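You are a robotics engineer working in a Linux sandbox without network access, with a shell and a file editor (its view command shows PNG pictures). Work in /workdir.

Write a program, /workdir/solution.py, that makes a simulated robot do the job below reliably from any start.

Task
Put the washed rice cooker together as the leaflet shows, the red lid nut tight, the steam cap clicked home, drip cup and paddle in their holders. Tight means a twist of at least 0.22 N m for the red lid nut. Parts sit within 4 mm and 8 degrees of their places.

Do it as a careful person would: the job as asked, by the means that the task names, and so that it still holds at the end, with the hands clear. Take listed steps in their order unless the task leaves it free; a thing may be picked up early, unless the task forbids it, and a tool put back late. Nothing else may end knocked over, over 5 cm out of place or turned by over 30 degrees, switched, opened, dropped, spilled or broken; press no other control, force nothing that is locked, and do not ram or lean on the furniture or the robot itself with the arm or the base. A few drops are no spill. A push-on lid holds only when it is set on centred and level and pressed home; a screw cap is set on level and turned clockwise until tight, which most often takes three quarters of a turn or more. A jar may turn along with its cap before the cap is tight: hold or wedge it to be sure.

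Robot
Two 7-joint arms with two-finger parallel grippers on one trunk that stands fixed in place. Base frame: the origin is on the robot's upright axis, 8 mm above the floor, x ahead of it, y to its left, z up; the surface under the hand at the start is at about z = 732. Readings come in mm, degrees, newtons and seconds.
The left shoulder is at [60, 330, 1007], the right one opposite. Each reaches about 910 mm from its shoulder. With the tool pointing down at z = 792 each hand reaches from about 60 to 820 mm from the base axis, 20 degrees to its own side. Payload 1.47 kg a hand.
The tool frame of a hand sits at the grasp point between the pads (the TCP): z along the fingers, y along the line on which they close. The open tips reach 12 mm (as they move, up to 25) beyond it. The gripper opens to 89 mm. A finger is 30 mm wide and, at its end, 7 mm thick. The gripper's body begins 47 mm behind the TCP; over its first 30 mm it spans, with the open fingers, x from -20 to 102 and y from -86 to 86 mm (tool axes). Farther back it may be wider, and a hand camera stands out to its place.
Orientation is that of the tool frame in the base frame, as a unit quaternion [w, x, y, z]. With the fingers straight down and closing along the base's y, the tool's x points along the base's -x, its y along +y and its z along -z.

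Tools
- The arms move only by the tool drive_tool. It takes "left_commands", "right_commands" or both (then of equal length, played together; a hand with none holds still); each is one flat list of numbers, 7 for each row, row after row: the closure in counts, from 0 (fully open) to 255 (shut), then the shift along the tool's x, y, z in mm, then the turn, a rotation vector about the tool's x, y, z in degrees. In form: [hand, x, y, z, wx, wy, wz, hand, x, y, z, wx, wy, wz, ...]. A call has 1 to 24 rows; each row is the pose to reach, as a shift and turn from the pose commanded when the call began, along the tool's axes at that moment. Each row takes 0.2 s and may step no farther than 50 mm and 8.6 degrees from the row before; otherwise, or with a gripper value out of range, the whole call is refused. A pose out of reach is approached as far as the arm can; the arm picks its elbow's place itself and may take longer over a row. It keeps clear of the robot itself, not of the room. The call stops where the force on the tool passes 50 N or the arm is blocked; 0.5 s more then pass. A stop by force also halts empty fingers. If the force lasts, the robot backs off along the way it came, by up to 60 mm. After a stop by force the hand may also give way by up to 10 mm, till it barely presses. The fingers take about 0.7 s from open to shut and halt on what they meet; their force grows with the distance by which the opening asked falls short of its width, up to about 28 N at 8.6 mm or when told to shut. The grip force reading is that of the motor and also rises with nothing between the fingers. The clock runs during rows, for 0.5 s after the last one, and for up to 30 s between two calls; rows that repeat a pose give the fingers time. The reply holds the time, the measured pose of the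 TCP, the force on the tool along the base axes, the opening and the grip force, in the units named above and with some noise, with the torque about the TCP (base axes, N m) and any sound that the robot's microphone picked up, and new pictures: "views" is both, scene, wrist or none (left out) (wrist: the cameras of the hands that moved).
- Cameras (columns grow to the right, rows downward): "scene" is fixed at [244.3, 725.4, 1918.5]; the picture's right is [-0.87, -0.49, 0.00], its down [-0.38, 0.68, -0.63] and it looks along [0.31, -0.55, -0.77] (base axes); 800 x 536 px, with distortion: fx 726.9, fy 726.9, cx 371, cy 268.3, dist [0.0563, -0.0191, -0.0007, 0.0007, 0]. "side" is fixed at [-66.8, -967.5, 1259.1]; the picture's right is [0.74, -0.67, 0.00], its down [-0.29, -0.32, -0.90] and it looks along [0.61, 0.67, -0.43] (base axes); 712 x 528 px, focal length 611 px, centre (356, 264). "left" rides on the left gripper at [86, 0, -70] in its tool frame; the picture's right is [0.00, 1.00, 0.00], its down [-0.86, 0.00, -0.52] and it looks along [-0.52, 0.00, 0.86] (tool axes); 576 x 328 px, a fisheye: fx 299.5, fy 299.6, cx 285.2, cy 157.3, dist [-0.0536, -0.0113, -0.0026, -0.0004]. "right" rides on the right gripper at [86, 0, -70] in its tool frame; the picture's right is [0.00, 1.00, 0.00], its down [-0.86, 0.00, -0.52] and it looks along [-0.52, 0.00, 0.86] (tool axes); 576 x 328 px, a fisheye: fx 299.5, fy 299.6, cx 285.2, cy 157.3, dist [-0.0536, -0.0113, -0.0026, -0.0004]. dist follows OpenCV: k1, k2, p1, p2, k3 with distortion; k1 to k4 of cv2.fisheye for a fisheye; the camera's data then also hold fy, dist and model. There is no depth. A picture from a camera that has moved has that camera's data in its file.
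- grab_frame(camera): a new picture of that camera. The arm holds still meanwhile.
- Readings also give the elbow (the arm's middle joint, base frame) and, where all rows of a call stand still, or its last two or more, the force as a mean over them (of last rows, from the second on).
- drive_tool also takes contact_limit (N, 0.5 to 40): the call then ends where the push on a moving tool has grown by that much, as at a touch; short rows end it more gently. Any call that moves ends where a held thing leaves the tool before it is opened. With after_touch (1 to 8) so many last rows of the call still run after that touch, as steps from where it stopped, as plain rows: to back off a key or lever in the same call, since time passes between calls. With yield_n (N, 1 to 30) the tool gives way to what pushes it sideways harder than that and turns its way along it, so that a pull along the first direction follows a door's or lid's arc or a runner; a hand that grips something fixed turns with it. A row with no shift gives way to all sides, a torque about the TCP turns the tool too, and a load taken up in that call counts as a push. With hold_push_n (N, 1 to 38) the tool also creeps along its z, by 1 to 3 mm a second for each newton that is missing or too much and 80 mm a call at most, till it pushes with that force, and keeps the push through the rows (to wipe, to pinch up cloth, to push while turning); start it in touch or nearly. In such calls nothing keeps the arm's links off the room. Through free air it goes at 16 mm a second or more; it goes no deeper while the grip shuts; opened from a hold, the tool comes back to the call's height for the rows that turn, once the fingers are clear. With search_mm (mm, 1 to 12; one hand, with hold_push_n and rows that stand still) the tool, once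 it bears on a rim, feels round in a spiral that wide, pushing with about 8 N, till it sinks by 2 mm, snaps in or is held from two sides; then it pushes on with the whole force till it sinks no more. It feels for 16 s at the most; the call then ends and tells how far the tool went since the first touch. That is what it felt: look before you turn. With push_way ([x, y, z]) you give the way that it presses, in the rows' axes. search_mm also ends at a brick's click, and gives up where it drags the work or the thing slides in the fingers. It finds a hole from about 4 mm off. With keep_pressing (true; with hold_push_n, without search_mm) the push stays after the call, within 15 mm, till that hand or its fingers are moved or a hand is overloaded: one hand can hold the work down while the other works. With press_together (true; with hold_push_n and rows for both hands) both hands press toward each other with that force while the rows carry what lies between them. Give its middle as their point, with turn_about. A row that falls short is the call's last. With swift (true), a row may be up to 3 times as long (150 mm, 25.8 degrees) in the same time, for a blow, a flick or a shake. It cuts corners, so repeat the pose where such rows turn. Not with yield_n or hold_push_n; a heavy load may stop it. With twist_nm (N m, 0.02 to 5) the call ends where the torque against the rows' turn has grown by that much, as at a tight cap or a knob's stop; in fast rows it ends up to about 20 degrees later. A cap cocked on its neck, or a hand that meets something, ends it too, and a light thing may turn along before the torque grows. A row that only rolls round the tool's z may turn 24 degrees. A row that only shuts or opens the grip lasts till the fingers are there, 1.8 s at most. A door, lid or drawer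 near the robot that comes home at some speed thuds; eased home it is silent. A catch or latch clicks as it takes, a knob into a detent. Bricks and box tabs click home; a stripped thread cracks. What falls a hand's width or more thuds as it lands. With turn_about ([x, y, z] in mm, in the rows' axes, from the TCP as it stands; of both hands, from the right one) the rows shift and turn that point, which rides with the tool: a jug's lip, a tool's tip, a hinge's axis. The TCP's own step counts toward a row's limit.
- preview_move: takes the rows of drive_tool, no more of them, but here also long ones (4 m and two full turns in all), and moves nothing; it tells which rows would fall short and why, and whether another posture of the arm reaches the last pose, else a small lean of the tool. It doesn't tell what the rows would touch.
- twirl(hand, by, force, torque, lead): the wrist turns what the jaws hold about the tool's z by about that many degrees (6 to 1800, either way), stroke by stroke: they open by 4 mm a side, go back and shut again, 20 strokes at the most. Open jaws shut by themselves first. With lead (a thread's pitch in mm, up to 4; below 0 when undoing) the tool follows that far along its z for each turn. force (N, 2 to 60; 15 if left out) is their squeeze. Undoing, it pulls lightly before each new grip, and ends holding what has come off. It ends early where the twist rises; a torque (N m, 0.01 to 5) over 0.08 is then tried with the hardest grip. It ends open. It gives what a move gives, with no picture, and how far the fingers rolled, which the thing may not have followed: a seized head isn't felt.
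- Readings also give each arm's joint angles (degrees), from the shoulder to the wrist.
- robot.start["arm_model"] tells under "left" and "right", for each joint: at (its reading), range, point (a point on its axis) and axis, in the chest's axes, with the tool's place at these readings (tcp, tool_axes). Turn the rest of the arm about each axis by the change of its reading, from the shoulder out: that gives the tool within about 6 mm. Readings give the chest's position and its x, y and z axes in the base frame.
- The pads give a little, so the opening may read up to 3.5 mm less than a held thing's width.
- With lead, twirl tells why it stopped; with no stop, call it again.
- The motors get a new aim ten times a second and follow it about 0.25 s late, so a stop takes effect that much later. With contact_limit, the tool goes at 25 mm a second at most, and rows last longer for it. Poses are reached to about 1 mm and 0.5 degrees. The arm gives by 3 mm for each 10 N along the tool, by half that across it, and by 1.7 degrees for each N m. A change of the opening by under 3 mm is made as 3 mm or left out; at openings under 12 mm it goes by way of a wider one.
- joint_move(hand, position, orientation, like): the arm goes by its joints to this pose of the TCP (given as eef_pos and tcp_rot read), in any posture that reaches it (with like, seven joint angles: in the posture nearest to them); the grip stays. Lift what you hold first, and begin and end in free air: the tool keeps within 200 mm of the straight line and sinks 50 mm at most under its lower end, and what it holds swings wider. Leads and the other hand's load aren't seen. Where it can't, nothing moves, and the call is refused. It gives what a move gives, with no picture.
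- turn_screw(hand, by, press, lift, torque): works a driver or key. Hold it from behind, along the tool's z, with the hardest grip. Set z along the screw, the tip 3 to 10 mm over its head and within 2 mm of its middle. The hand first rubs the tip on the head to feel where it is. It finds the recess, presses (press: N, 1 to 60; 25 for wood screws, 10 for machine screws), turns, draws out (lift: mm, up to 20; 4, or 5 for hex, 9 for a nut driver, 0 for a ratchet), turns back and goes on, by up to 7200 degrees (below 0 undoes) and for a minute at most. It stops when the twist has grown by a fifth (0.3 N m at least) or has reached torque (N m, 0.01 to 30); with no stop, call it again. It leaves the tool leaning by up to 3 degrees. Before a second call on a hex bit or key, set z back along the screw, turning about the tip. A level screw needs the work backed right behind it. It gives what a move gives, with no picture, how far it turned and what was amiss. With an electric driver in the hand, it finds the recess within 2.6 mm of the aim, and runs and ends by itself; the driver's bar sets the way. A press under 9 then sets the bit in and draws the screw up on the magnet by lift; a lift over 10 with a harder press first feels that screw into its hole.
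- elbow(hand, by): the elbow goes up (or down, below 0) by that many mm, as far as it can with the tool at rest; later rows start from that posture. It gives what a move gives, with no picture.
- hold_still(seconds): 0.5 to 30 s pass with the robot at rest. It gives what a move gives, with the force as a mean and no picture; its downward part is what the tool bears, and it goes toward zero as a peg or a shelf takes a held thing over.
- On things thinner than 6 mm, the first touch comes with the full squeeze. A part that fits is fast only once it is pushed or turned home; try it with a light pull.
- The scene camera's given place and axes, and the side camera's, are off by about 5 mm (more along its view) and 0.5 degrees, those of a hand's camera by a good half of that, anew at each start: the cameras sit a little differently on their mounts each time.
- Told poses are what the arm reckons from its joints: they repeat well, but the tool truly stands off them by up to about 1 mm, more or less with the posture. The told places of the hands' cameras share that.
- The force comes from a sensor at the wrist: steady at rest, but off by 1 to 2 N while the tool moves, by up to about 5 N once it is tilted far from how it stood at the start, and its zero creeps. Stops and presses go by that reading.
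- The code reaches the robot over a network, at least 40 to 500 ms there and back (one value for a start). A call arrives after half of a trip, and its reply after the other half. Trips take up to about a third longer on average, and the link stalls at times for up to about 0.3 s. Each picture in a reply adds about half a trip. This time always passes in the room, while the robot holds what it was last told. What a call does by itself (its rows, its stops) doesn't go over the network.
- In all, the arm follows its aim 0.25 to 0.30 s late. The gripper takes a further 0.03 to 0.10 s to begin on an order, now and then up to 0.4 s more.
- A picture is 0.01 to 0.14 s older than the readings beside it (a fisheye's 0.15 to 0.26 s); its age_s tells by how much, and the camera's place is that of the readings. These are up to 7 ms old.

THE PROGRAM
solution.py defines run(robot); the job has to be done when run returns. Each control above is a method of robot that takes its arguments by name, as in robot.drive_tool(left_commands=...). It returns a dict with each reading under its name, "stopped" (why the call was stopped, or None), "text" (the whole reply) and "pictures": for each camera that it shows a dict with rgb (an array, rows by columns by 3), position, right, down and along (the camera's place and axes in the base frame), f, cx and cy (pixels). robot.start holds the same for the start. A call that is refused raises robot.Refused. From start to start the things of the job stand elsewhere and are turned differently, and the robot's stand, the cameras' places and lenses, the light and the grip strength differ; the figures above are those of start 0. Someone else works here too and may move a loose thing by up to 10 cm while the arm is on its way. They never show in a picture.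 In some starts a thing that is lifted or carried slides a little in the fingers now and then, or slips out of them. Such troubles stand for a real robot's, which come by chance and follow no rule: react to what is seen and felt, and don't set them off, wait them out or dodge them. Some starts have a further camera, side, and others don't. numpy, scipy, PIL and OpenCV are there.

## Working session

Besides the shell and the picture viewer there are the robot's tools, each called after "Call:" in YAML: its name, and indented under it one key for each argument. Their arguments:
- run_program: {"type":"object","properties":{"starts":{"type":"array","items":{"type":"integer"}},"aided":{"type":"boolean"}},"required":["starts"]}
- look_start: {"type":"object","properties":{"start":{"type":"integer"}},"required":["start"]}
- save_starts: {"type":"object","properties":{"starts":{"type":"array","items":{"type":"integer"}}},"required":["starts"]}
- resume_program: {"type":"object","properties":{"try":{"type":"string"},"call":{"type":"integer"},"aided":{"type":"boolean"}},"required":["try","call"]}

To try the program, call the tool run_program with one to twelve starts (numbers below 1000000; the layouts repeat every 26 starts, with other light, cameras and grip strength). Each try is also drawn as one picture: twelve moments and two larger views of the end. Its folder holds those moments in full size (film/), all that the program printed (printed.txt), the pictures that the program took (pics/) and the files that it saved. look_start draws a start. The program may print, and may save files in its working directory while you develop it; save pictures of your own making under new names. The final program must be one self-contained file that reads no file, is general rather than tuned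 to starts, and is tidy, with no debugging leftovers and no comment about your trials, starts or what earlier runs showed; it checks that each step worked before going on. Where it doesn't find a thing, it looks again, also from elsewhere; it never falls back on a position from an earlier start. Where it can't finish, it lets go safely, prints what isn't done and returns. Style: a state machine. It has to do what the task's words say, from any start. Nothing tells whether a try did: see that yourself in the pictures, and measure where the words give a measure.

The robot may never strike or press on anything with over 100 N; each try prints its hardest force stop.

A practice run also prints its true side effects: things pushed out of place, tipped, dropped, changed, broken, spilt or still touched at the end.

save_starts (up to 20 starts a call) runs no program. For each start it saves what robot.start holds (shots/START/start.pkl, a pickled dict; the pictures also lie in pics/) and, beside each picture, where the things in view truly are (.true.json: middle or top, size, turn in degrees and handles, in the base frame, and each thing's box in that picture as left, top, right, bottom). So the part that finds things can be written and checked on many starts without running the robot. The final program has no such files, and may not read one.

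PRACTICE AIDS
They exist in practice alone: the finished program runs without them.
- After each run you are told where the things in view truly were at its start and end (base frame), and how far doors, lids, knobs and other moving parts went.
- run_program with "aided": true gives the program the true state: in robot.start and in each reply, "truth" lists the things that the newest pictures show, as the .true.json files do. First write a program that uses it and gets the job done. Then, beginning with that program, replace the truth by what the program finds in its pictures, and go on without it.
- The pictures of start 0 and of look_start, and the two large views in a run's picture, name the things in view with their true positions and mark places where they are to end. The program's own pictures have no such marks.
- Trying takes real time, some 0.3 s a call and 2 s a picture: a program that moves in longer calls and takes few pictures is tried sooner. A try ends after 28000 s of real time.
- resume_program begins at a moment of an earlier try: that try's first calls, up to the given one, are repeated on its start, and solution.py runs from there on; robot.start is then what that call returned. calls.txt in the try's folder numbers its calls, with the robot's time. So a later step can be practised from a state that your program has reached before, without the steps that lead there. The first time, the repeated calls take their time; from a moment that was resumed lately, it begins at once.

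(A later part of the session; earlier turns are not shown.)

Call:
run_program:
  starts: [211,212,213,214,215,216,217,218,219,220]

```text
start 211: the program ran to its end; ended at 1100 s after 593 calls; force stops 0; side effects: none; picture: runs/076_start211/film.png
truly, at the start (base frame, mm): rice cooker body middle [674.0, -238.0, 817.0], turned -98.0 degrees; inner pot middle [835.0, 19.0, 799.0], turned -99.0 degrees; steaming insert middle [614.0, 25.0, 774.0], turned -106.0 degrees; grey sealing gasket middle [469.0, -468.0, 750.0], turned -101.0 degrees; steel pressure plate middle [776.0, -526.0, 769.0], turned -99.0 degrees; cream lid shell middle [514.0, -705.0, 763.0], turned -100.0 degrees; pressure weight middle [693.0, 123.0, 756.0], turned -71.0 degrees; red float pin middle [602.0, 288.0, 763.0], turned -95.0 degrees; drip cup middle [690.0, -666.0, 767.0], turned -73.0 degrees; rice paddle middle [674.0, 257.0, 830.0], turned -95.0 degrees; red lid nut middle [539.0, 179.0, 755.0], turned -109.0 degrees; black steam cap middle [604.0, 243.0, 766.0], turned -95.0 degrees
truly, at the end (base frame, mm): rice cooker body middle [674.0, -238.0, 817.0], turned -98.0 degrees; inner pot middle [683.0, -240.0, 834.0], turned -100.0 degrees; steaming insert middle [683.0, -242.0, 813.0], turned -100.0 degrees; grey sealing gasket middle [682.0, -240.0, 873.0], turned -66.0 degrees; steel pressure plate middle [692.0, -241.0, 900.0], turned -98.0 degrees; cream lid shell middle [682.0, -239.0, 903.0], turned -98.0 degrees; pressure weight middle [734.0, -247.0, 924.0], turned -108.0 degrees; red float pin middle [702.0, -189.0, 902.0], turned -143.0 degrees; drip cup middle [699.0, -115.0, 817.0], turned 82.0 degrees; rice paddle middle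 [665.0, -371.0, 855.0], turned -4.0 degrees; red lid nut middle [682.0, -240.0, 919.0], turned -159.0 degrees; black steam cap middle [687.0, -292.0, 908.0], turned -22.0 degrees
The inner pot is in place.
Trouble: the fingers did not close on the steaming insert
Trouble: the right arm was stopped on its way: stopped in row 10 (right hand): the held thing left the tool; the commanded pose is now the measured one
The steaming insert is in place.
The sealing gasket is in place.
The pressure plate is in place.
The lid shell is in place.
The red lid nut is in place.
Trouble: the right arm was stopped on its way: stopped in row 15 (right hand): the held thing left the tool; the commanded pose is now the measured one
The steam cap is in place.
The float pin is in place.
The pressure weight is in place.
The rice paddle is in place.
The drip cup is in place.

start 212: the program ran to its end; ended at 967 s after 554 calls; force stops 0; side effects: none; picture: runs/076_start212/film.png
truly, at the start (base frame, mm): rice cooker body middle [669.0, -234.0, 822.0], turned -102.0 degrees; inner pot middle [872.0, 48.0, 803.0], turned -102.0 degrees; steaming insert middle [557.0, 38.0, 778.0], turned -105.0 degrees; grey sealing gasket middle [515.0, -482.0, 754.0], turned -94.0 degrees; steel pressure plate middle [766.0, -507.0, 774.0], turned -100.0 degrees; cream lid shell middle [558.0, -703.0, 767.0], turned -104.0 degrees; pressure weight middle [691.0, 68.0, 760.0], turned -85.0 degrees; red float pin middle [623.0, 279.0, 767.0], turned -108.0 degrees; drip cup middle [700.0, -688.0, 771.0], turned -78.0 degrees; rice paddle middle [686.0, 233.0, 835.0], turned -108.0 degrees; red lid nut middle [529.0, 174.0, 759.0], turned -109.0 degrees; black steam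 cap middle [614.0, 235.0, 770.0], turned -108.0 degrees
truly, at the end (base frame, mm): rice cooker body middle [669.0, -234.0, 822.0], turned -102.0 degrees; inner pot middle [677.0, -238.0, 838.0], turned -103.0 degrees; steaming insert middle [678.0, -240.0, 817.0], turned -117.0 degrees; grey sealing gasket middle [677.0, -238.0, 877.0], turned -61.0 degrees; steel pressure plate middle [686.0, -241.0, 905.0], turned -102.0 degrees; cream lid shell middle [677.0, -240.0, 907.0], turned -102.0 degrees; pressure weight middle [728.0, -251.0, 928.0], turned -111.0 degrees; red float pin middle [700.0, -192.0, 906.0], turned -131.0 degrees; drip cup middle [704.0, -114.0, 821.0], turned 78.0 degrees; rice paddle middle [651.0, -367.0, 860.0], turned -8.0 degrees; red lid nut middle [676.0, -239.0, 923.0], turned -80.0 degrees; black steam cap middle [678.0, -293.0, 912.0], turned -87.0 degrees
The inner pot is in place.
The steaming insert is in place.
The sealing gasket is in place.
The pressure plate is in place.
The lid shell is in place.
Trouble: the right arm was stopped on its way: stopped in row 11 (right hand): the held thing left the tool; the commanded pose is now the measured one
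The red lid nut is in place.
The steam cap is in place.
The float pin is in place.
The pressure weight is in place.
The rice paddle is in place.
The drip cup is in place.

start 213: the program ran to its end; ended at 841 s after 533 calls; force stops 0; side effects: none; picture: runs/076_start213/film.png
truly, at the start (base frame, mm): rice cooker body middle [675.0, -161.0, 824.0], turned -90.0 degrees; inner pot middle [814.0, 119.0, 806.0], turned -81.0 degrees; steaming insert middle [544.0, 81.0, 781.0], turned -86.0 degrees; grey sealing gasket middle [554.0, -417.0, 757.0], turned -98.0 degrees; steel pressure plate middle [798.0, -425.0, 776.0], turned -92.0 degrees; cream lid shell middle [617.0, -639.0, 770.0], turned -85.0 degrees; pressure weight middle [634.0, 212.0, 763.0], turned -79.0 degrees; red float pin middle [554.0, 346.0, 770.0], turned -101.0 degrees; drip cup middle [820.0, -550.0, 774.0], turned -77.0 degrees; rice paddle middle [621.0, 307.0, 837.0], turned -101.0 degrees; red lid nut middle [504.0, 208.0, 762.0], turned -81.0 degrees; black steam cap middle [550.0, 301.0, 773.0], turned -101.0 degrees; draining block middle [588.0, 314.0, 771.0], turned -101.0 degrees
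truly, at the end (base frame, mm): rice cooker body middle [675.0, -161.0, 824.0], turned -90.0 degrees; inner pot middle [682.0, -162.0, 841.0], turned -90.0 degrees; steaming insert middle [683.0, -161.0, 820.0], turned -99.0 degrees; grey sealing gasket middle [683.0, -163.0, 880.0], turned -71.0 degrees; steel pressure plate middle [693.0, -163.0, 907.0], turned -92.0 degrees; cream lid shell middle [683.0, -163.0, 910.0], turned -91.0 degrees; pressure weight middle [735.0, -164.0, 931.0], turned -110.0 degrees; red float pin middle [696.0, -111.0, 909.0], turned -61.0 degrees; drip cup middle [685.0, -36.0, 824.0], turned -90.0 degrees; rice paddle middle [683.0, -294.0, 862.0], turned 3.0 degrees; red lid nut middle [683.0, -163.0, 926.0], turned -123.0 degrees; black steam cap middle [693.0, -215.0, 915.0], turned 163.0 degrees; draining block middle [588.0, 314.0, 771.0], turned -101.0 degrees
The inner pot is in place.
The steaming insert is in place.
The sealing gasket is in place.
The pressure plate is in place.
The lid shell is in place.
The red lid nut is in place.
The steam cap is in place.
The float pin is in place.
The pressure weight is in place.
The rice paddle is in place.
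The drip cup is in place.

start 214: the program ran to its end; ended at 894 s after 530 calls; force stops 0; side effects: none; picture: runs/076_start214/film.png
truly, at the start (base frame, mm): rice cooker body middle [644.0, -76.0, 816.0], turned -88.0 degrees; inner pot middle [896.0, 100.0, 797.0], turned -71.0 degrees; steaming insert middle [556.0, 166.0, 772.0], turned -90.0 degrees; grey sealing gasket middle [601.0, -341.0, 748.0], turned -94.0 degrees; steel pressure plate middle [833.0, -326.0, 768.0], turned -88.0 degrees; cream lid shell middle [595.0, -563.0, 761.0], turned -73.0 degrees; pressure weight middle [655.0, 305.0, 754.0], turned -81.0 degrees; red float pin middle [599.0, 424.0, 761.0], turned -67.0 degrees; drip cup middle [825.0, -501.0, 765.0], turned -74.0 degrees; rice paddle middle [676.0, 429.0, 829.0], turned -67.0 degrees; red lid nut middle [457.0, 278.0, 753.0], turned -93.0 degrees; black steam cap middle [621.0, 384.0, 764.0], turned -67.0 degrees
truly, at the end (base frame, mm): rice cooker body middle [644.0, -76.0, 816.0], turned -88.0 degrees; inner pot middle [655.0, -78.0, 832.0], turned -87.0 degrees; steaming insert middle [653.0, -79.0, 811.0], turned -102.0 degrees; grey sealing gasket middle [654.0, -78.0, 871.0], turned -76.0 degrees; steel pressure plate middle [663.0, -77.0, 899.0], turned -89.0 degrees; cream lid shell middle [653.0, -77.0, 901.0], turned -88.0 degrees; pressure weight middle [706.0, -75.0, 922.0], turned -50.0 degrees; red float pin middle [663.0, -25.0, 900.0], turned -149.0 degrees; drip cup middle [649.0, 50.0, 815.0], turned 92.0 degrees; rice paddle middle [657.0, -210.0, 854.0], turned 5.0 degrees; red lid nut middle [653.0, -77.0, 917.0], turned -145.0 degrees; black steam cap middle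 [667.0, -129.0, 906.0], turned -73.0 degrees; draining block middle [645.0, 416.0, 762.0], turned -67.0 degrees
The inner pot is in place.
The steaming insert is in place.
The sealing gasket is in place.
The pressure plate is in place.
The lid shell is in place.
The red lid nut is in place.
The steam cap is in place.
The float pin is in place.
The pressure weight is in place.
The rice paddle is in place.
The drip cup is in place.

start 215: the program ran to its end; ended at 810 s after 511 calls; force stops 0; side effects: none; picture: runs/076_start215/film.png
truly, at the start (base frame, mm): rice cooker body middle [645.0, -172.0, 817.0], turned -94.0 degrees; inner pot middle [867.0, 114.0, 798.0], turned -84.0 degrees; steaming insert middle [650.0, 65.0, 773.0], turned -97.0 degrees; grey sealing gasket middle [569.0, -431.0, 749.0], turned -99.0 degrees; steel pressure plate middle [794.0, -452.0, 769.0], turned -100.0 degrees; cream lid shell middle [540.0, -635.0, 762.0], turned -97.0 degrees; pressure weight middle [687.0, 187.0, 755.0], turned -84.0 degrees; red float pin middle [603.0, 322.0, 762.0], turned -79.0 degrees; drip cup middle [678.0, -625.0, 766.0], turned -74.0 degrees; rice paddle middle [680.0, 312.0, 830.0], turned -79.0 degrees; red lid nut middle [521.0, 90.0, 754.0], turned -131.0 degrees; black steam cap middle [617.0, 279.0, 765.0], turned -79.0 degrees; draining block middle [647.0, 306.0, 763.0], turned -79.0 degrees
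truly, at the end (base frame, mm): rice cooker body middle [645.0, -172.0, 817.0], turned -94.0 degrees; inner pot middle [655.0, -175.0, 833.0], turned -94.0 degrees; steaming insert middle [655.0, -175.0, 812.0], turned -116.0 degrees; grey sealing gasket middle [655.0, -174.0, 872.0], turned -74.0 degrees; steel pressure plate middle [664.0, -175.0, 900.0], turned -94.0 degrees; cream lid shell middle [655.0, -173.0, 902.0], turned -95.0 degrees; pressure weight middle [707.0, -177.0, 923.0], turned -119.0 degrees; red float pin middle [670.0, -123.0, 901.0], turned -49.0 degrees; drip cup middle [661.0, -47.0, 816.0], turned 87.0 degrees; rice paddle middle [647.0, -306.0, 855.0], turned -1.0 degrees; red lid nut middle [655.0, -174.0, 918.0], turned -173.0 degrees; black steam cap middle [663.0, -226.0, 907.0], turned -64.0 degrees; draining block middle [647.0, 306.0, 763.0], turned -79.0 degrees
The inner pot is in place.
The steaming insert is in place.
The sealing gasket is in place.
The pressure plate is in place.
The lid shell is in place.
The red lid nut is in place.
The steam cap is in place.
The float pin is in place.
The pressure weight is in place.
The rice paddle is in place.
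The drip cup is in place.

start 216: the program ran to its end; ended at 1044 s after 599 calls; force stops 0; side effects: none; picture: runs/076_start216/film.png
truly, at the start (base frame, mm): rice cooker body middle [674.0, -181.0, 813.0], turned -99.0 degrees; inner pot middle [882.0, 106.0, 795.0], turned -86.0 degrees; steaming insert middle [633.0, 65.0, 770.0], turned -108.0 degrees; grey sealing gasket middle [579.0, -421.0, 746.0], turned -104.0 degrees; steel pressure plate middle [787.0, -467.0, 765.0], turned -95.0 degrees; cream lid shell middle [601.0, -660.0, 759.0], turned -81.0 degrees; pressure weight middle [749.0, 206.0, 752.0], turned -98.0 degrees; red float pin middle [567.0, 340.0, 759.0], turned -99.0 degrees; drip cup middle [772.0, -629.0, 763.0], turned -70.0 degrees; rice paddle middle [636.0, 303.0, 826.0], turned -99.0 degrees; red lid nut middle [628.0, 194.0, 751.0], turned -70.0 degrees; black steam cap middle [565.0, 294.0, 762.0], turned -99.0 degrees; draining block middle [603.0, 309.0, 760.0], turned -99.0 degrees
truly, at the end (base frame, mm): rice cooker body middle [674.0, -181.0, 813.0], turned -99.0 degrees; inner pot middle [682.0, -185.0, 830.0], turned -98.0 degrees; steaming insert middle [682.0, -185.0, 809.0], turned -116.0 degrees; grey sealing gasket middle [682.0, -184.0, 869.0], turned -128.0 degrees; steel pressure plate middle [692.0, -185.0, 896.0], turned -100.0 degrees; cream lid shell middle [682.0, -183.0, 899.0], turned -99.0 degrees; pressure weight middle [734.0, -192.0, 920.0], turned 164.0 degrees; red float pin middle [703.0, -133.0, 898.0], turned -68.0 degrees; drip cup middle [870.0, -588.0, 772.0], turned -62.0 degrees; rice paddle middle [662.0, -314.0, 851.0], turned -5.0 degrees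; red lid nut middle [682.0, -183.0, 915.0], turned -118.0 degrees; black steam cap middle [686.0, -236.0, 904.0], turned -85.0 degrees; draining block middle [602.0, 309.0, 760.0], turned -99.0 degrees
The inner pot is in place.
The steaming insert is in place.
The sealing gasket is in place.
The pressure plate is in place.
The lid shell is in place.
The red lid nut is in place.
The steam cap is in place.
The float pin is in place.
The pressure weight is in place.
The rice paddle is in place.
Trouble: the right arm was stopped on its way: stopped in row 9 (right hand): the held thing left the tool; the commanded pose is now the measured one
Not found: drip cup
Not done: drip cup

start 217: the program ran to its end; ended at 1079 s after 632 calls; force stops 0; side effects: none; picture: runs/076_start217/film.png
truly, at the start (base frame, mm): rice cooker body middle [655.0, 2.0, 822.0], turned -81.0 degrees; inner pot middle [830.0, 288.0, 804.0], turned -85.0 degrees; steaming insert middle [613.0, 243.0, 779.0], turned -93.0 degrees; grey sealing gasket middle [618.0, -267.0, 755.0], turned -88.0 degrees; steel pressure plate middle [822.0, -257.0, 774.0], turned -85.0 degrees; cream lid shell middle [652.0, -493.0, 768.0], turned -56.0 degrees; pressure weight middle [467.0, 221.0, 761.0], turned -104.0 degrees; red float pin middle [549.0, 529.0, 768.0], turned -87.0 degrees; drip cup middle [870.0, -419.0, 772.0], turned -99.0 degrees; rice paddle middle [624.0, 508.0, 835.0], turned -87.0 degrees; red lid nut middle [450.0, 307.0, 759.0], turned -95.0 degrees; black steam cap middle [557.0, 484.0, 770.0], turned -87.0 degrees; draining block middle [590.0, 506.0, 769.0], turned -87.0 degrees
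truly, at the end (base frame, mm): rice cooker body middle [655.0, 2.0, 822.0], turned -81.0 degrees; inner pot middle [665.0, 1.0, 839.0], turned -81.0 degrees; steaming insert middle [665.0, 0.0, 818.0], turned -114.0 degrees; grey sealing gasket middle [664.0, 1.0, 878.0], turned -36.0 degrees; steel pressure plate middle [673.0, 2.0, 905.0], turned -81.0 degrees; cream lid shell middle [663.0, 1.0, 908.0], turned -81.0 degrees; pressure weight middle [715.0, 9.0, 929.0], turned -166.0 degrees; red float pin middle [666.0, 54.0, 907.0], turned -156.0 degrees; drip cup middle [645.0, 128.0, 822.0], turned 98.0 degrees; rice paddle middle [684.0, -129.0, 860.0], turned 12.0 degrees; red lid nut middle [664.0, 0.0, 923.0], turned -138.0 degrees; black steam cap middle [683.0, -49.0, 913.0], turned -96.0 degrees; draining block middle [590.0, 506.0, 769.0], turned -87.0 degrees
The inner pot is in place.
Trouble: the fingers did not close on the steaming insert
The steaming insert is in place.
The sealing gasket is in place.
The pressure plate is in place.
Trouble: the right arm was stopped on its way: stopped in row 8 (right hand): the held thing left the tool; the commanded pose is now the measured one
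The lid shell is in place.
The red lid nut is in place.
The steam cap is in place.
The float pin is in place.
The pressure weight is in place.
Trouble: the left arm was stopped on its way: stopped in row 14 (left hand): the held thing left the tool; the commanded pose is now the measured one
Trouble: the rice paddle slipped out of the fingers
The rice paddle is in place.
The drip cup is in place.

start 218: the program ran to its end; ended at 847 s after 534 calls; force stops 0; side effects: none; picture: runs/076_start218/film.png
truly, at the start (base frame, mm): rice cooker body middle [685.0, -122.0, 823.0], turned -92.0 degrees; inner pot middle [866.0, 193.0, 804.0], turned -104.0 degrees; steaming insert middle [559.0, 131.0, 779.0], turned -98.0 degrees; grey sealing gasket middle [643.0, -378.0, 755.0], turned -89.0 degrees; steel pressure plate middle [864.0, -371.0, 775.0], turned -90.0 degrees; cream lid shell middle [629.0, -623.0, 768.0], turned -119.0 degrees; pressure weight middle [648.0, 250.0, 762.0], turned -63.0 degrees; red float pin middle [562.0, 362.0, 768.0], turned -85.0 degrees; drip cup middle [870.0, -505.0, 772.0], turned -96.0 degrees; rice paddle middle [637.0, 344.0, 836.0], turned -85.0 degrees; red lid nut middle [584.0, 245.0, 760.0], turned -90.0 degrees; black steam cap middle [571.0, 318.0, 771.0], turned -85.0 degrees
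truly, at the end (base frame, mm): rice cooker body middle [685.0, -122.0, 823.0], turned -92.0 degrees; inner pot middle [695.0, -124.0, 839.0], turned -94.0 degrees; steaming insert middle [695.0, -124.0, 818.0], turned -131.0 degrees; grey sealing gasket middle [694.0, -124.0, 878.0], turned -108.0 degrees; steel pressure plate middle [703.0, -125.0, 906.0], turned -93.0 degrees; cream lid shell middle [693.0, -124.0, 908.0], turned -93.0 degrees; pressure weight middle [746.0, -127.0, 930.0], turned -96.0 degrees; red float pin middle [708.0, -73.0, 907.0], turned -49.0 degrees; drip cup middle [699.0, 2.0, 822.0], turned -93.0 degrees; rice paddle middle [688.0, -256.0, 861.0], turned 1.0 degrees; red lid nut middle [693.0, -125.0, 924.0], turned -129.0 degrees; black steam cap middle [702.0, -176.0, 913.0], turned -64.0 degrees; draining block middle [604.0, 341.0, 769.0], turned -85.0 degrees
The inner pot is in place.
Trouble: the fingers did not close on the steaming insert
The steaming insert is in place.
The sealing gasket is in place.
The pressure plate is in place.
The lid shell is in place.
The red lid nut is in place.
The steam cap is in place.
The float pin is in place.
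The pressure weight is in place.
The rice paddle is in place.
The drip cup is in place.

start 219: the program ran to its end; ended at 1047 s after 601 calls; force stops 0; side effects: none; picture: runs/076_start219/film.png
truly, at the start (base frame, mm): rice cooker body middle [675.0, -224.0, 816.0], turned -98.0 degrees; inner pot middle [840.0, 33.0, 798.0], turned -100.0 degrees; steaming insert middle [632.0, 19.0, 773.0], turned -101.0 degrees; grey sealing gasket middle [589.0, -477.0, 749.0], turned -106.0 degrees; steel pressure plate middle [798.0, -519.0, 768.0], turned -102.0 degrees; cream lid shell middle [549.0, -689.0, 762.0], turned -107.0 degrees; pressure weight middle [679.0, 127.0, 755.0], turned -97.0 degrees; red float pin middle [575.0, 287.0, 762.0], turned -75.0 degrees; drip cup middle [775.0, -652.0, 766.0], turned -71.0 degrees; rice paddle middle [652.0, 281.0, 829.0], turned -75.0 degrees; red lid nut middle [513.0, 125.0, 754.0], turned -64.0 degrees; black steam cap middle [591.0, 245.0, 765.0], turned -75.0 degrees; draining block middle [620.0, 273.0, 763.0], turned -75.0 degrees
truly, at the end (base frame, mm): rice cooker body middle [675.0, -224.0, 816.0], turned -98.0 degrees; inner pot middle [686.0, -226.0, 833.0], turned -98.0 degrees; steaming insert middle [685.0, -228.0, 812.0], turned -110.0 degrees; grey sealing gasket middle [685.0, -227.0, 872.0], turned -84.0 degrees; steel pressure plate middle [693.0, -228.0, 899.0], turned -98.0 degrees; cream lid shell middle [683.0, -225.0, 902.0], turned -98.0 degrees; pressure weight middle [735.0, -233.0, 923.0], turned -135.0 degrees; red float pin middle [703.0, -175.0, 901.0], turned -113.0 degrees; drip cup middle [700.0, -100.0, 816.0], turned -97.0 degrees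; rice paddle middle [666.0, -357.0, 854.0], turned -4.0 degrees; red lid nut middle [684.0, -226.0, 918.0], turned -112.0 degrees; black steam cap middle [688.0, -279.0, 907.0], turned -68.0 degrees; draining block middle [620.0, 273.0, 763.0], turned -75.0 degrees
The inner pot is in place.
The steaming insert is in place.
The sealing gasket is in place.
Trouble: the pressure plate slipped out of the fingers
The pressure plate is in place.
Trouble: the lid shell slipped out of the fingers
Trouble: the fingers did not close on the lid shell
Trouble: the right arm was stopped on its way: stopped in row 10 (right hand): the held thing left the tool; the commanded pose is now the measured one
The lid shell is in place.
The red lid nut is in place.
The steam cap is in place.
The float pin is in place.
The pressure weight is in place.
The rice paddle is in place.
The drip cup is in place.

start 220: the program ran to its end; ended at 884 s after 473 calls; force stops 0; side effects: none; picture: runs/076_start220/film.png
truly, at the start (base frame, mm): rice cooker body middle [669.0, -167.0, 819.0], turned -90.0 degrees; inner pot middle [856.0, 116.0, 801.0], turned -95.0 degrees; steaming insert middle [630.0, 66.0, 776.0], turned -85.0 degrees; grey sealing gasket middle [589.0, -412.0, 752.0], turned -90.0 degrees; steel pressure plate middle [798.0, -426.0, 771.0], turned -89.0 degrees; cream lid shell middle [660.0, -626.0, 765.0], turned -89.0 degrees; pressure weight middle [489.0, 117.0, 758.0], turned -98.0 degrees; red float pin middle [488.0, 338.0, 765.0], turned -80.0 degrees; drip cup middle [795.0, -605.0, 769.0], turned -115.0 degrees; rice paddle middle [564.0, 326.0, 832.0], turned -80.0 degrees; red lid nut middle [630.0, 210.0, 756.0], turned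 -76.0 degrees; black steam cap middle [501.0, 295.0, 767.0], turned -80.0 degrees; draining block middle [531.0, 321.0, 766.0], turned -80.0 degrees
truly, at the end (base frame, mm): rice cooker body middle [669.0, -167.0, 819.0], turned -90.0 degrees; inner pot middle [677.0, -170.0, 836.0], turned -91.0 degrees; steaming insert middle [677.0, -171.0, 815.0], turned -86.0 degrees; grey sealing gasket middle [678.0, -170.0, 875.0], turned -106.0 degrees; steel pressure plate middle [688.0, -169.0, 902.0], turned -91.0 degrees; cream lid shell middle [678.0, -169.0, 905.0], turned -91.0 degrees; pressure weight middle [731.0, -169.0, 926.0], turned -129.0 degrees; red float pin middle [692.0, -117.0, 904.0], turned -122.0 degrees; drip cup middle [678.0, -41.0, 819.0], turned -90.0 degrees; rice paddle middle [677.0, -301.0, 857.0], turned 3.0 degrees; red lid nut middle [679.0, -168.0, 920.0], turned -121.0 degrees; black steam cap middle [689.0, -221.0, 910.0], turned 163.0 degrees; draining block middle [531.0, 321.0, 766.0], turned -80.0 degrees
The inner pot is in place.
The steaming insert is in place.
The sealing gasket is in place.
The pressure plate is in place.
The lid shell is in place.
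The red lid nut is in place.
The steam cap is in place.
The float pin is in place.
The pressure weight is in place.
The rice paddle is in place.
The drip cup is in place.
```

```bash
cd /workdir/dev; python off.py <<E
211 674 -238 -98 683 -240 683 -242 682 -240 692 -241 682 -239 734 -247 702 -189 699 -115 665 -371 682 -240 687 -292
212 669 -234 -102 677 -238 678 -240 677 -238 686 -241 677 -240 728 -251 700 -192 704 -114 651 -367 676 -239 678 -293
213 675 -161 -90 682 -162 683 -161 683 -163 693 -163 683 -163 735 -164 696 -111 685 -36 683 -294 683 -163 693 -215
214 644 -76 -88 655 -78 653 -79 654 -78 663 -77 653 -77 706 -75 663 -25 649 50 657 -210 653 -77 667 -129
215 645 -172 -94 655 -175 655 -175 655 -174 664 -175 655 -173 707 -177 670 -123 661 -47 647 -306 655 -174 663 -226
217 655 2 -81 665 1 665 0 664 1 673 2 663 1 715 9 666 54 645 128 684 -129 664 0 683 -49
218 685 -122 -92 695 -124 695 -124 694 -124 703 -125 693 -124 746 -127 708 -73 699 2 688 -256 693 -125 702 -176
219 675 -224 -98 686 -226 685 -228 685 -227 693 -228 683 -225 735 -233 703 -175 700 -100 666 -357 684 -226 688 -279
220 669 -167 -90 677 -170 677 -171 678 -170 688 -169 678 -169 731 -169 692 -117 678 -41 677 -301 679 -168 689 -221
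E
cat off.py
```

```text
211 pot 1.9 insert 1.0 gasket 1.7 plate 2.0 lid 2.7 weight 1.9 pin 2.9 cup 0.9 paddle 1.2 nut 1.7 cap 2.8
212 pot 0.3 insert 2.2 gasket 0.3 plate 0.8 lid 1.8 weight 2.0 pin 2.3 cup 1.2 paddle 2.0 nut 1.1 cap 1.5
213 pot 2.1 insert 2.5 gasket 0.7 plate 0.5 lid 0.7 weight 0.7 pin 0.7 cup 1.6 paddle 0.7 nut 0.7 cap 2.5
214 pot 2.4 insert 0.9 gasket 1.4 plate 1.3 lid 1.3 weight 2.0 pin 0.8 cup 0.9 paddle 1.9 nut 1.3 cap 1.0
215 pot 1.7 insert 1.7 gasket 2.0 plate 1.4 lid 2.7 weight 2.5 pin 1.5 cup 1.3 paddle 3.0 nut 2.0 cap 2.2
217 pot 1.2 insert 1.5 gasket 0.3 plate 0.4 lid 0.8 weight 0.1 pin 1.5 cup 1.4 paddle 1.5 nut 0.9 cap 0.9
218 pot 1.8 insert 1.8 gasket 1.0 plate 0.2 lid 0.9 weight 0.7 pin 0.8 cup 1.6 paddle 1.6 nut 0.5 cap 2.0
219 pot 3.4 insert 2.0 gasket 2.0 plate 1.1 lid 2.7 weight 1.9 pin 2.9 cup 1.3 paddle 1.2 nut 1.9 cap 1.8
220 pot 0.7 insert 1.6 gasket 0.7 plate 1.1 lid 0.7 weight 1.6 pin 2.5 cup 0.7 paddle 1.6 nut 2.1 cap 0.7
mean pot [1.2 0.3] insert [ 1.1 -0.2] gasket [0.5 0.5] plate [0.2 0.5] lid [-0.4  0.8] weight [0.6 0.5] pin [0.5 0.5] cup [0.8 0.2] paddle [-0.2 -1.3] nut [0.1 1.2] cap [-0.1  0.7]
"""stdin rows: start bx by yaw, then x y of pot insert gasket plate lid weight pin cup paddle nut cap"""
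import sys,numpy as np
N='pot insert gasket plate lid weight pin cup paddle nut cap'.split()
S=dict(plate=(9.5,0),weight=(52,0),pin=(12,52),cup=(0,128),paddle=(0,-130),cap=(12,-52)); A=[]
for l in sys.stdin:
    v=list(map(float,l.split())); t=np.radians(v[3]+90); R=np.array([[np.cos(t),-np.sin(t)],[np.sin(t),np.cos(t)]])
    E=[R.T@(np.array(v[4+2*i:6+2*i])-v[1:3])-(8.5,-2.5)-S.get(n,(0,0)) for i,n in enumerate(N)]; A.append(E)
    print(int(v[0]),*['%s %.1f'%(n,np.linalg.norm(e)) for n,e in zip(N,E)])
print('mean',*['%s %s'%(n,e.round(1)) for n,e in zip(N,np.median(A,0))])
```

```bash
cd /workdir; cat runs/076_start216/printed.txt; ls runs/076_start216/pics | tail -40; wc -l solution.py src/*.py
```

```text
The inner pot is in place.
The steaming insert is in place.
The sealing gasket is in place.
The pressure plate is in place.
The lid shell is in place.
The red lid nut is in place.
The steam cap is in place.
The float pin is in place.
The pressure weight is in place.
The rice paddle is in place.
Trouble: the right arm was stopped on its way: stopped in row 9 (right hand): the held thing left the tool; the commanded pose is now the measured one
Not found: drip cup
Not done: drip cup
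585_right.json
585_right.png
589_right.json
589_right.png
594_left.json
594_left.png
599_left.json
599_left.png
602_left.json
602_left.png
605_left.json
605_left.png
608_left.json
608_left.png
612_left.json
612_left.png
615_left.json
615_left.png
619_left.json
619_left.png
623_left.json
623_left.png
626_left.json
626_left.png
629_left.json
629_left.png
633_left.json
633_left.png
636_left.json
636_left.png
639_left.json
639_left.png
643_left.json
643_left.png
647_left.json
647_left.png
650_left.json
650_left.png
654_left.json
654_left.png
  2074 solution.py
   182 src/a_geom.py
   244 src/b_kit.py
   519 src/c_vision.py
   227 src/d_arm.py
   317 src/e_plan.py
   585 src/f_job.py
  4148 total
```

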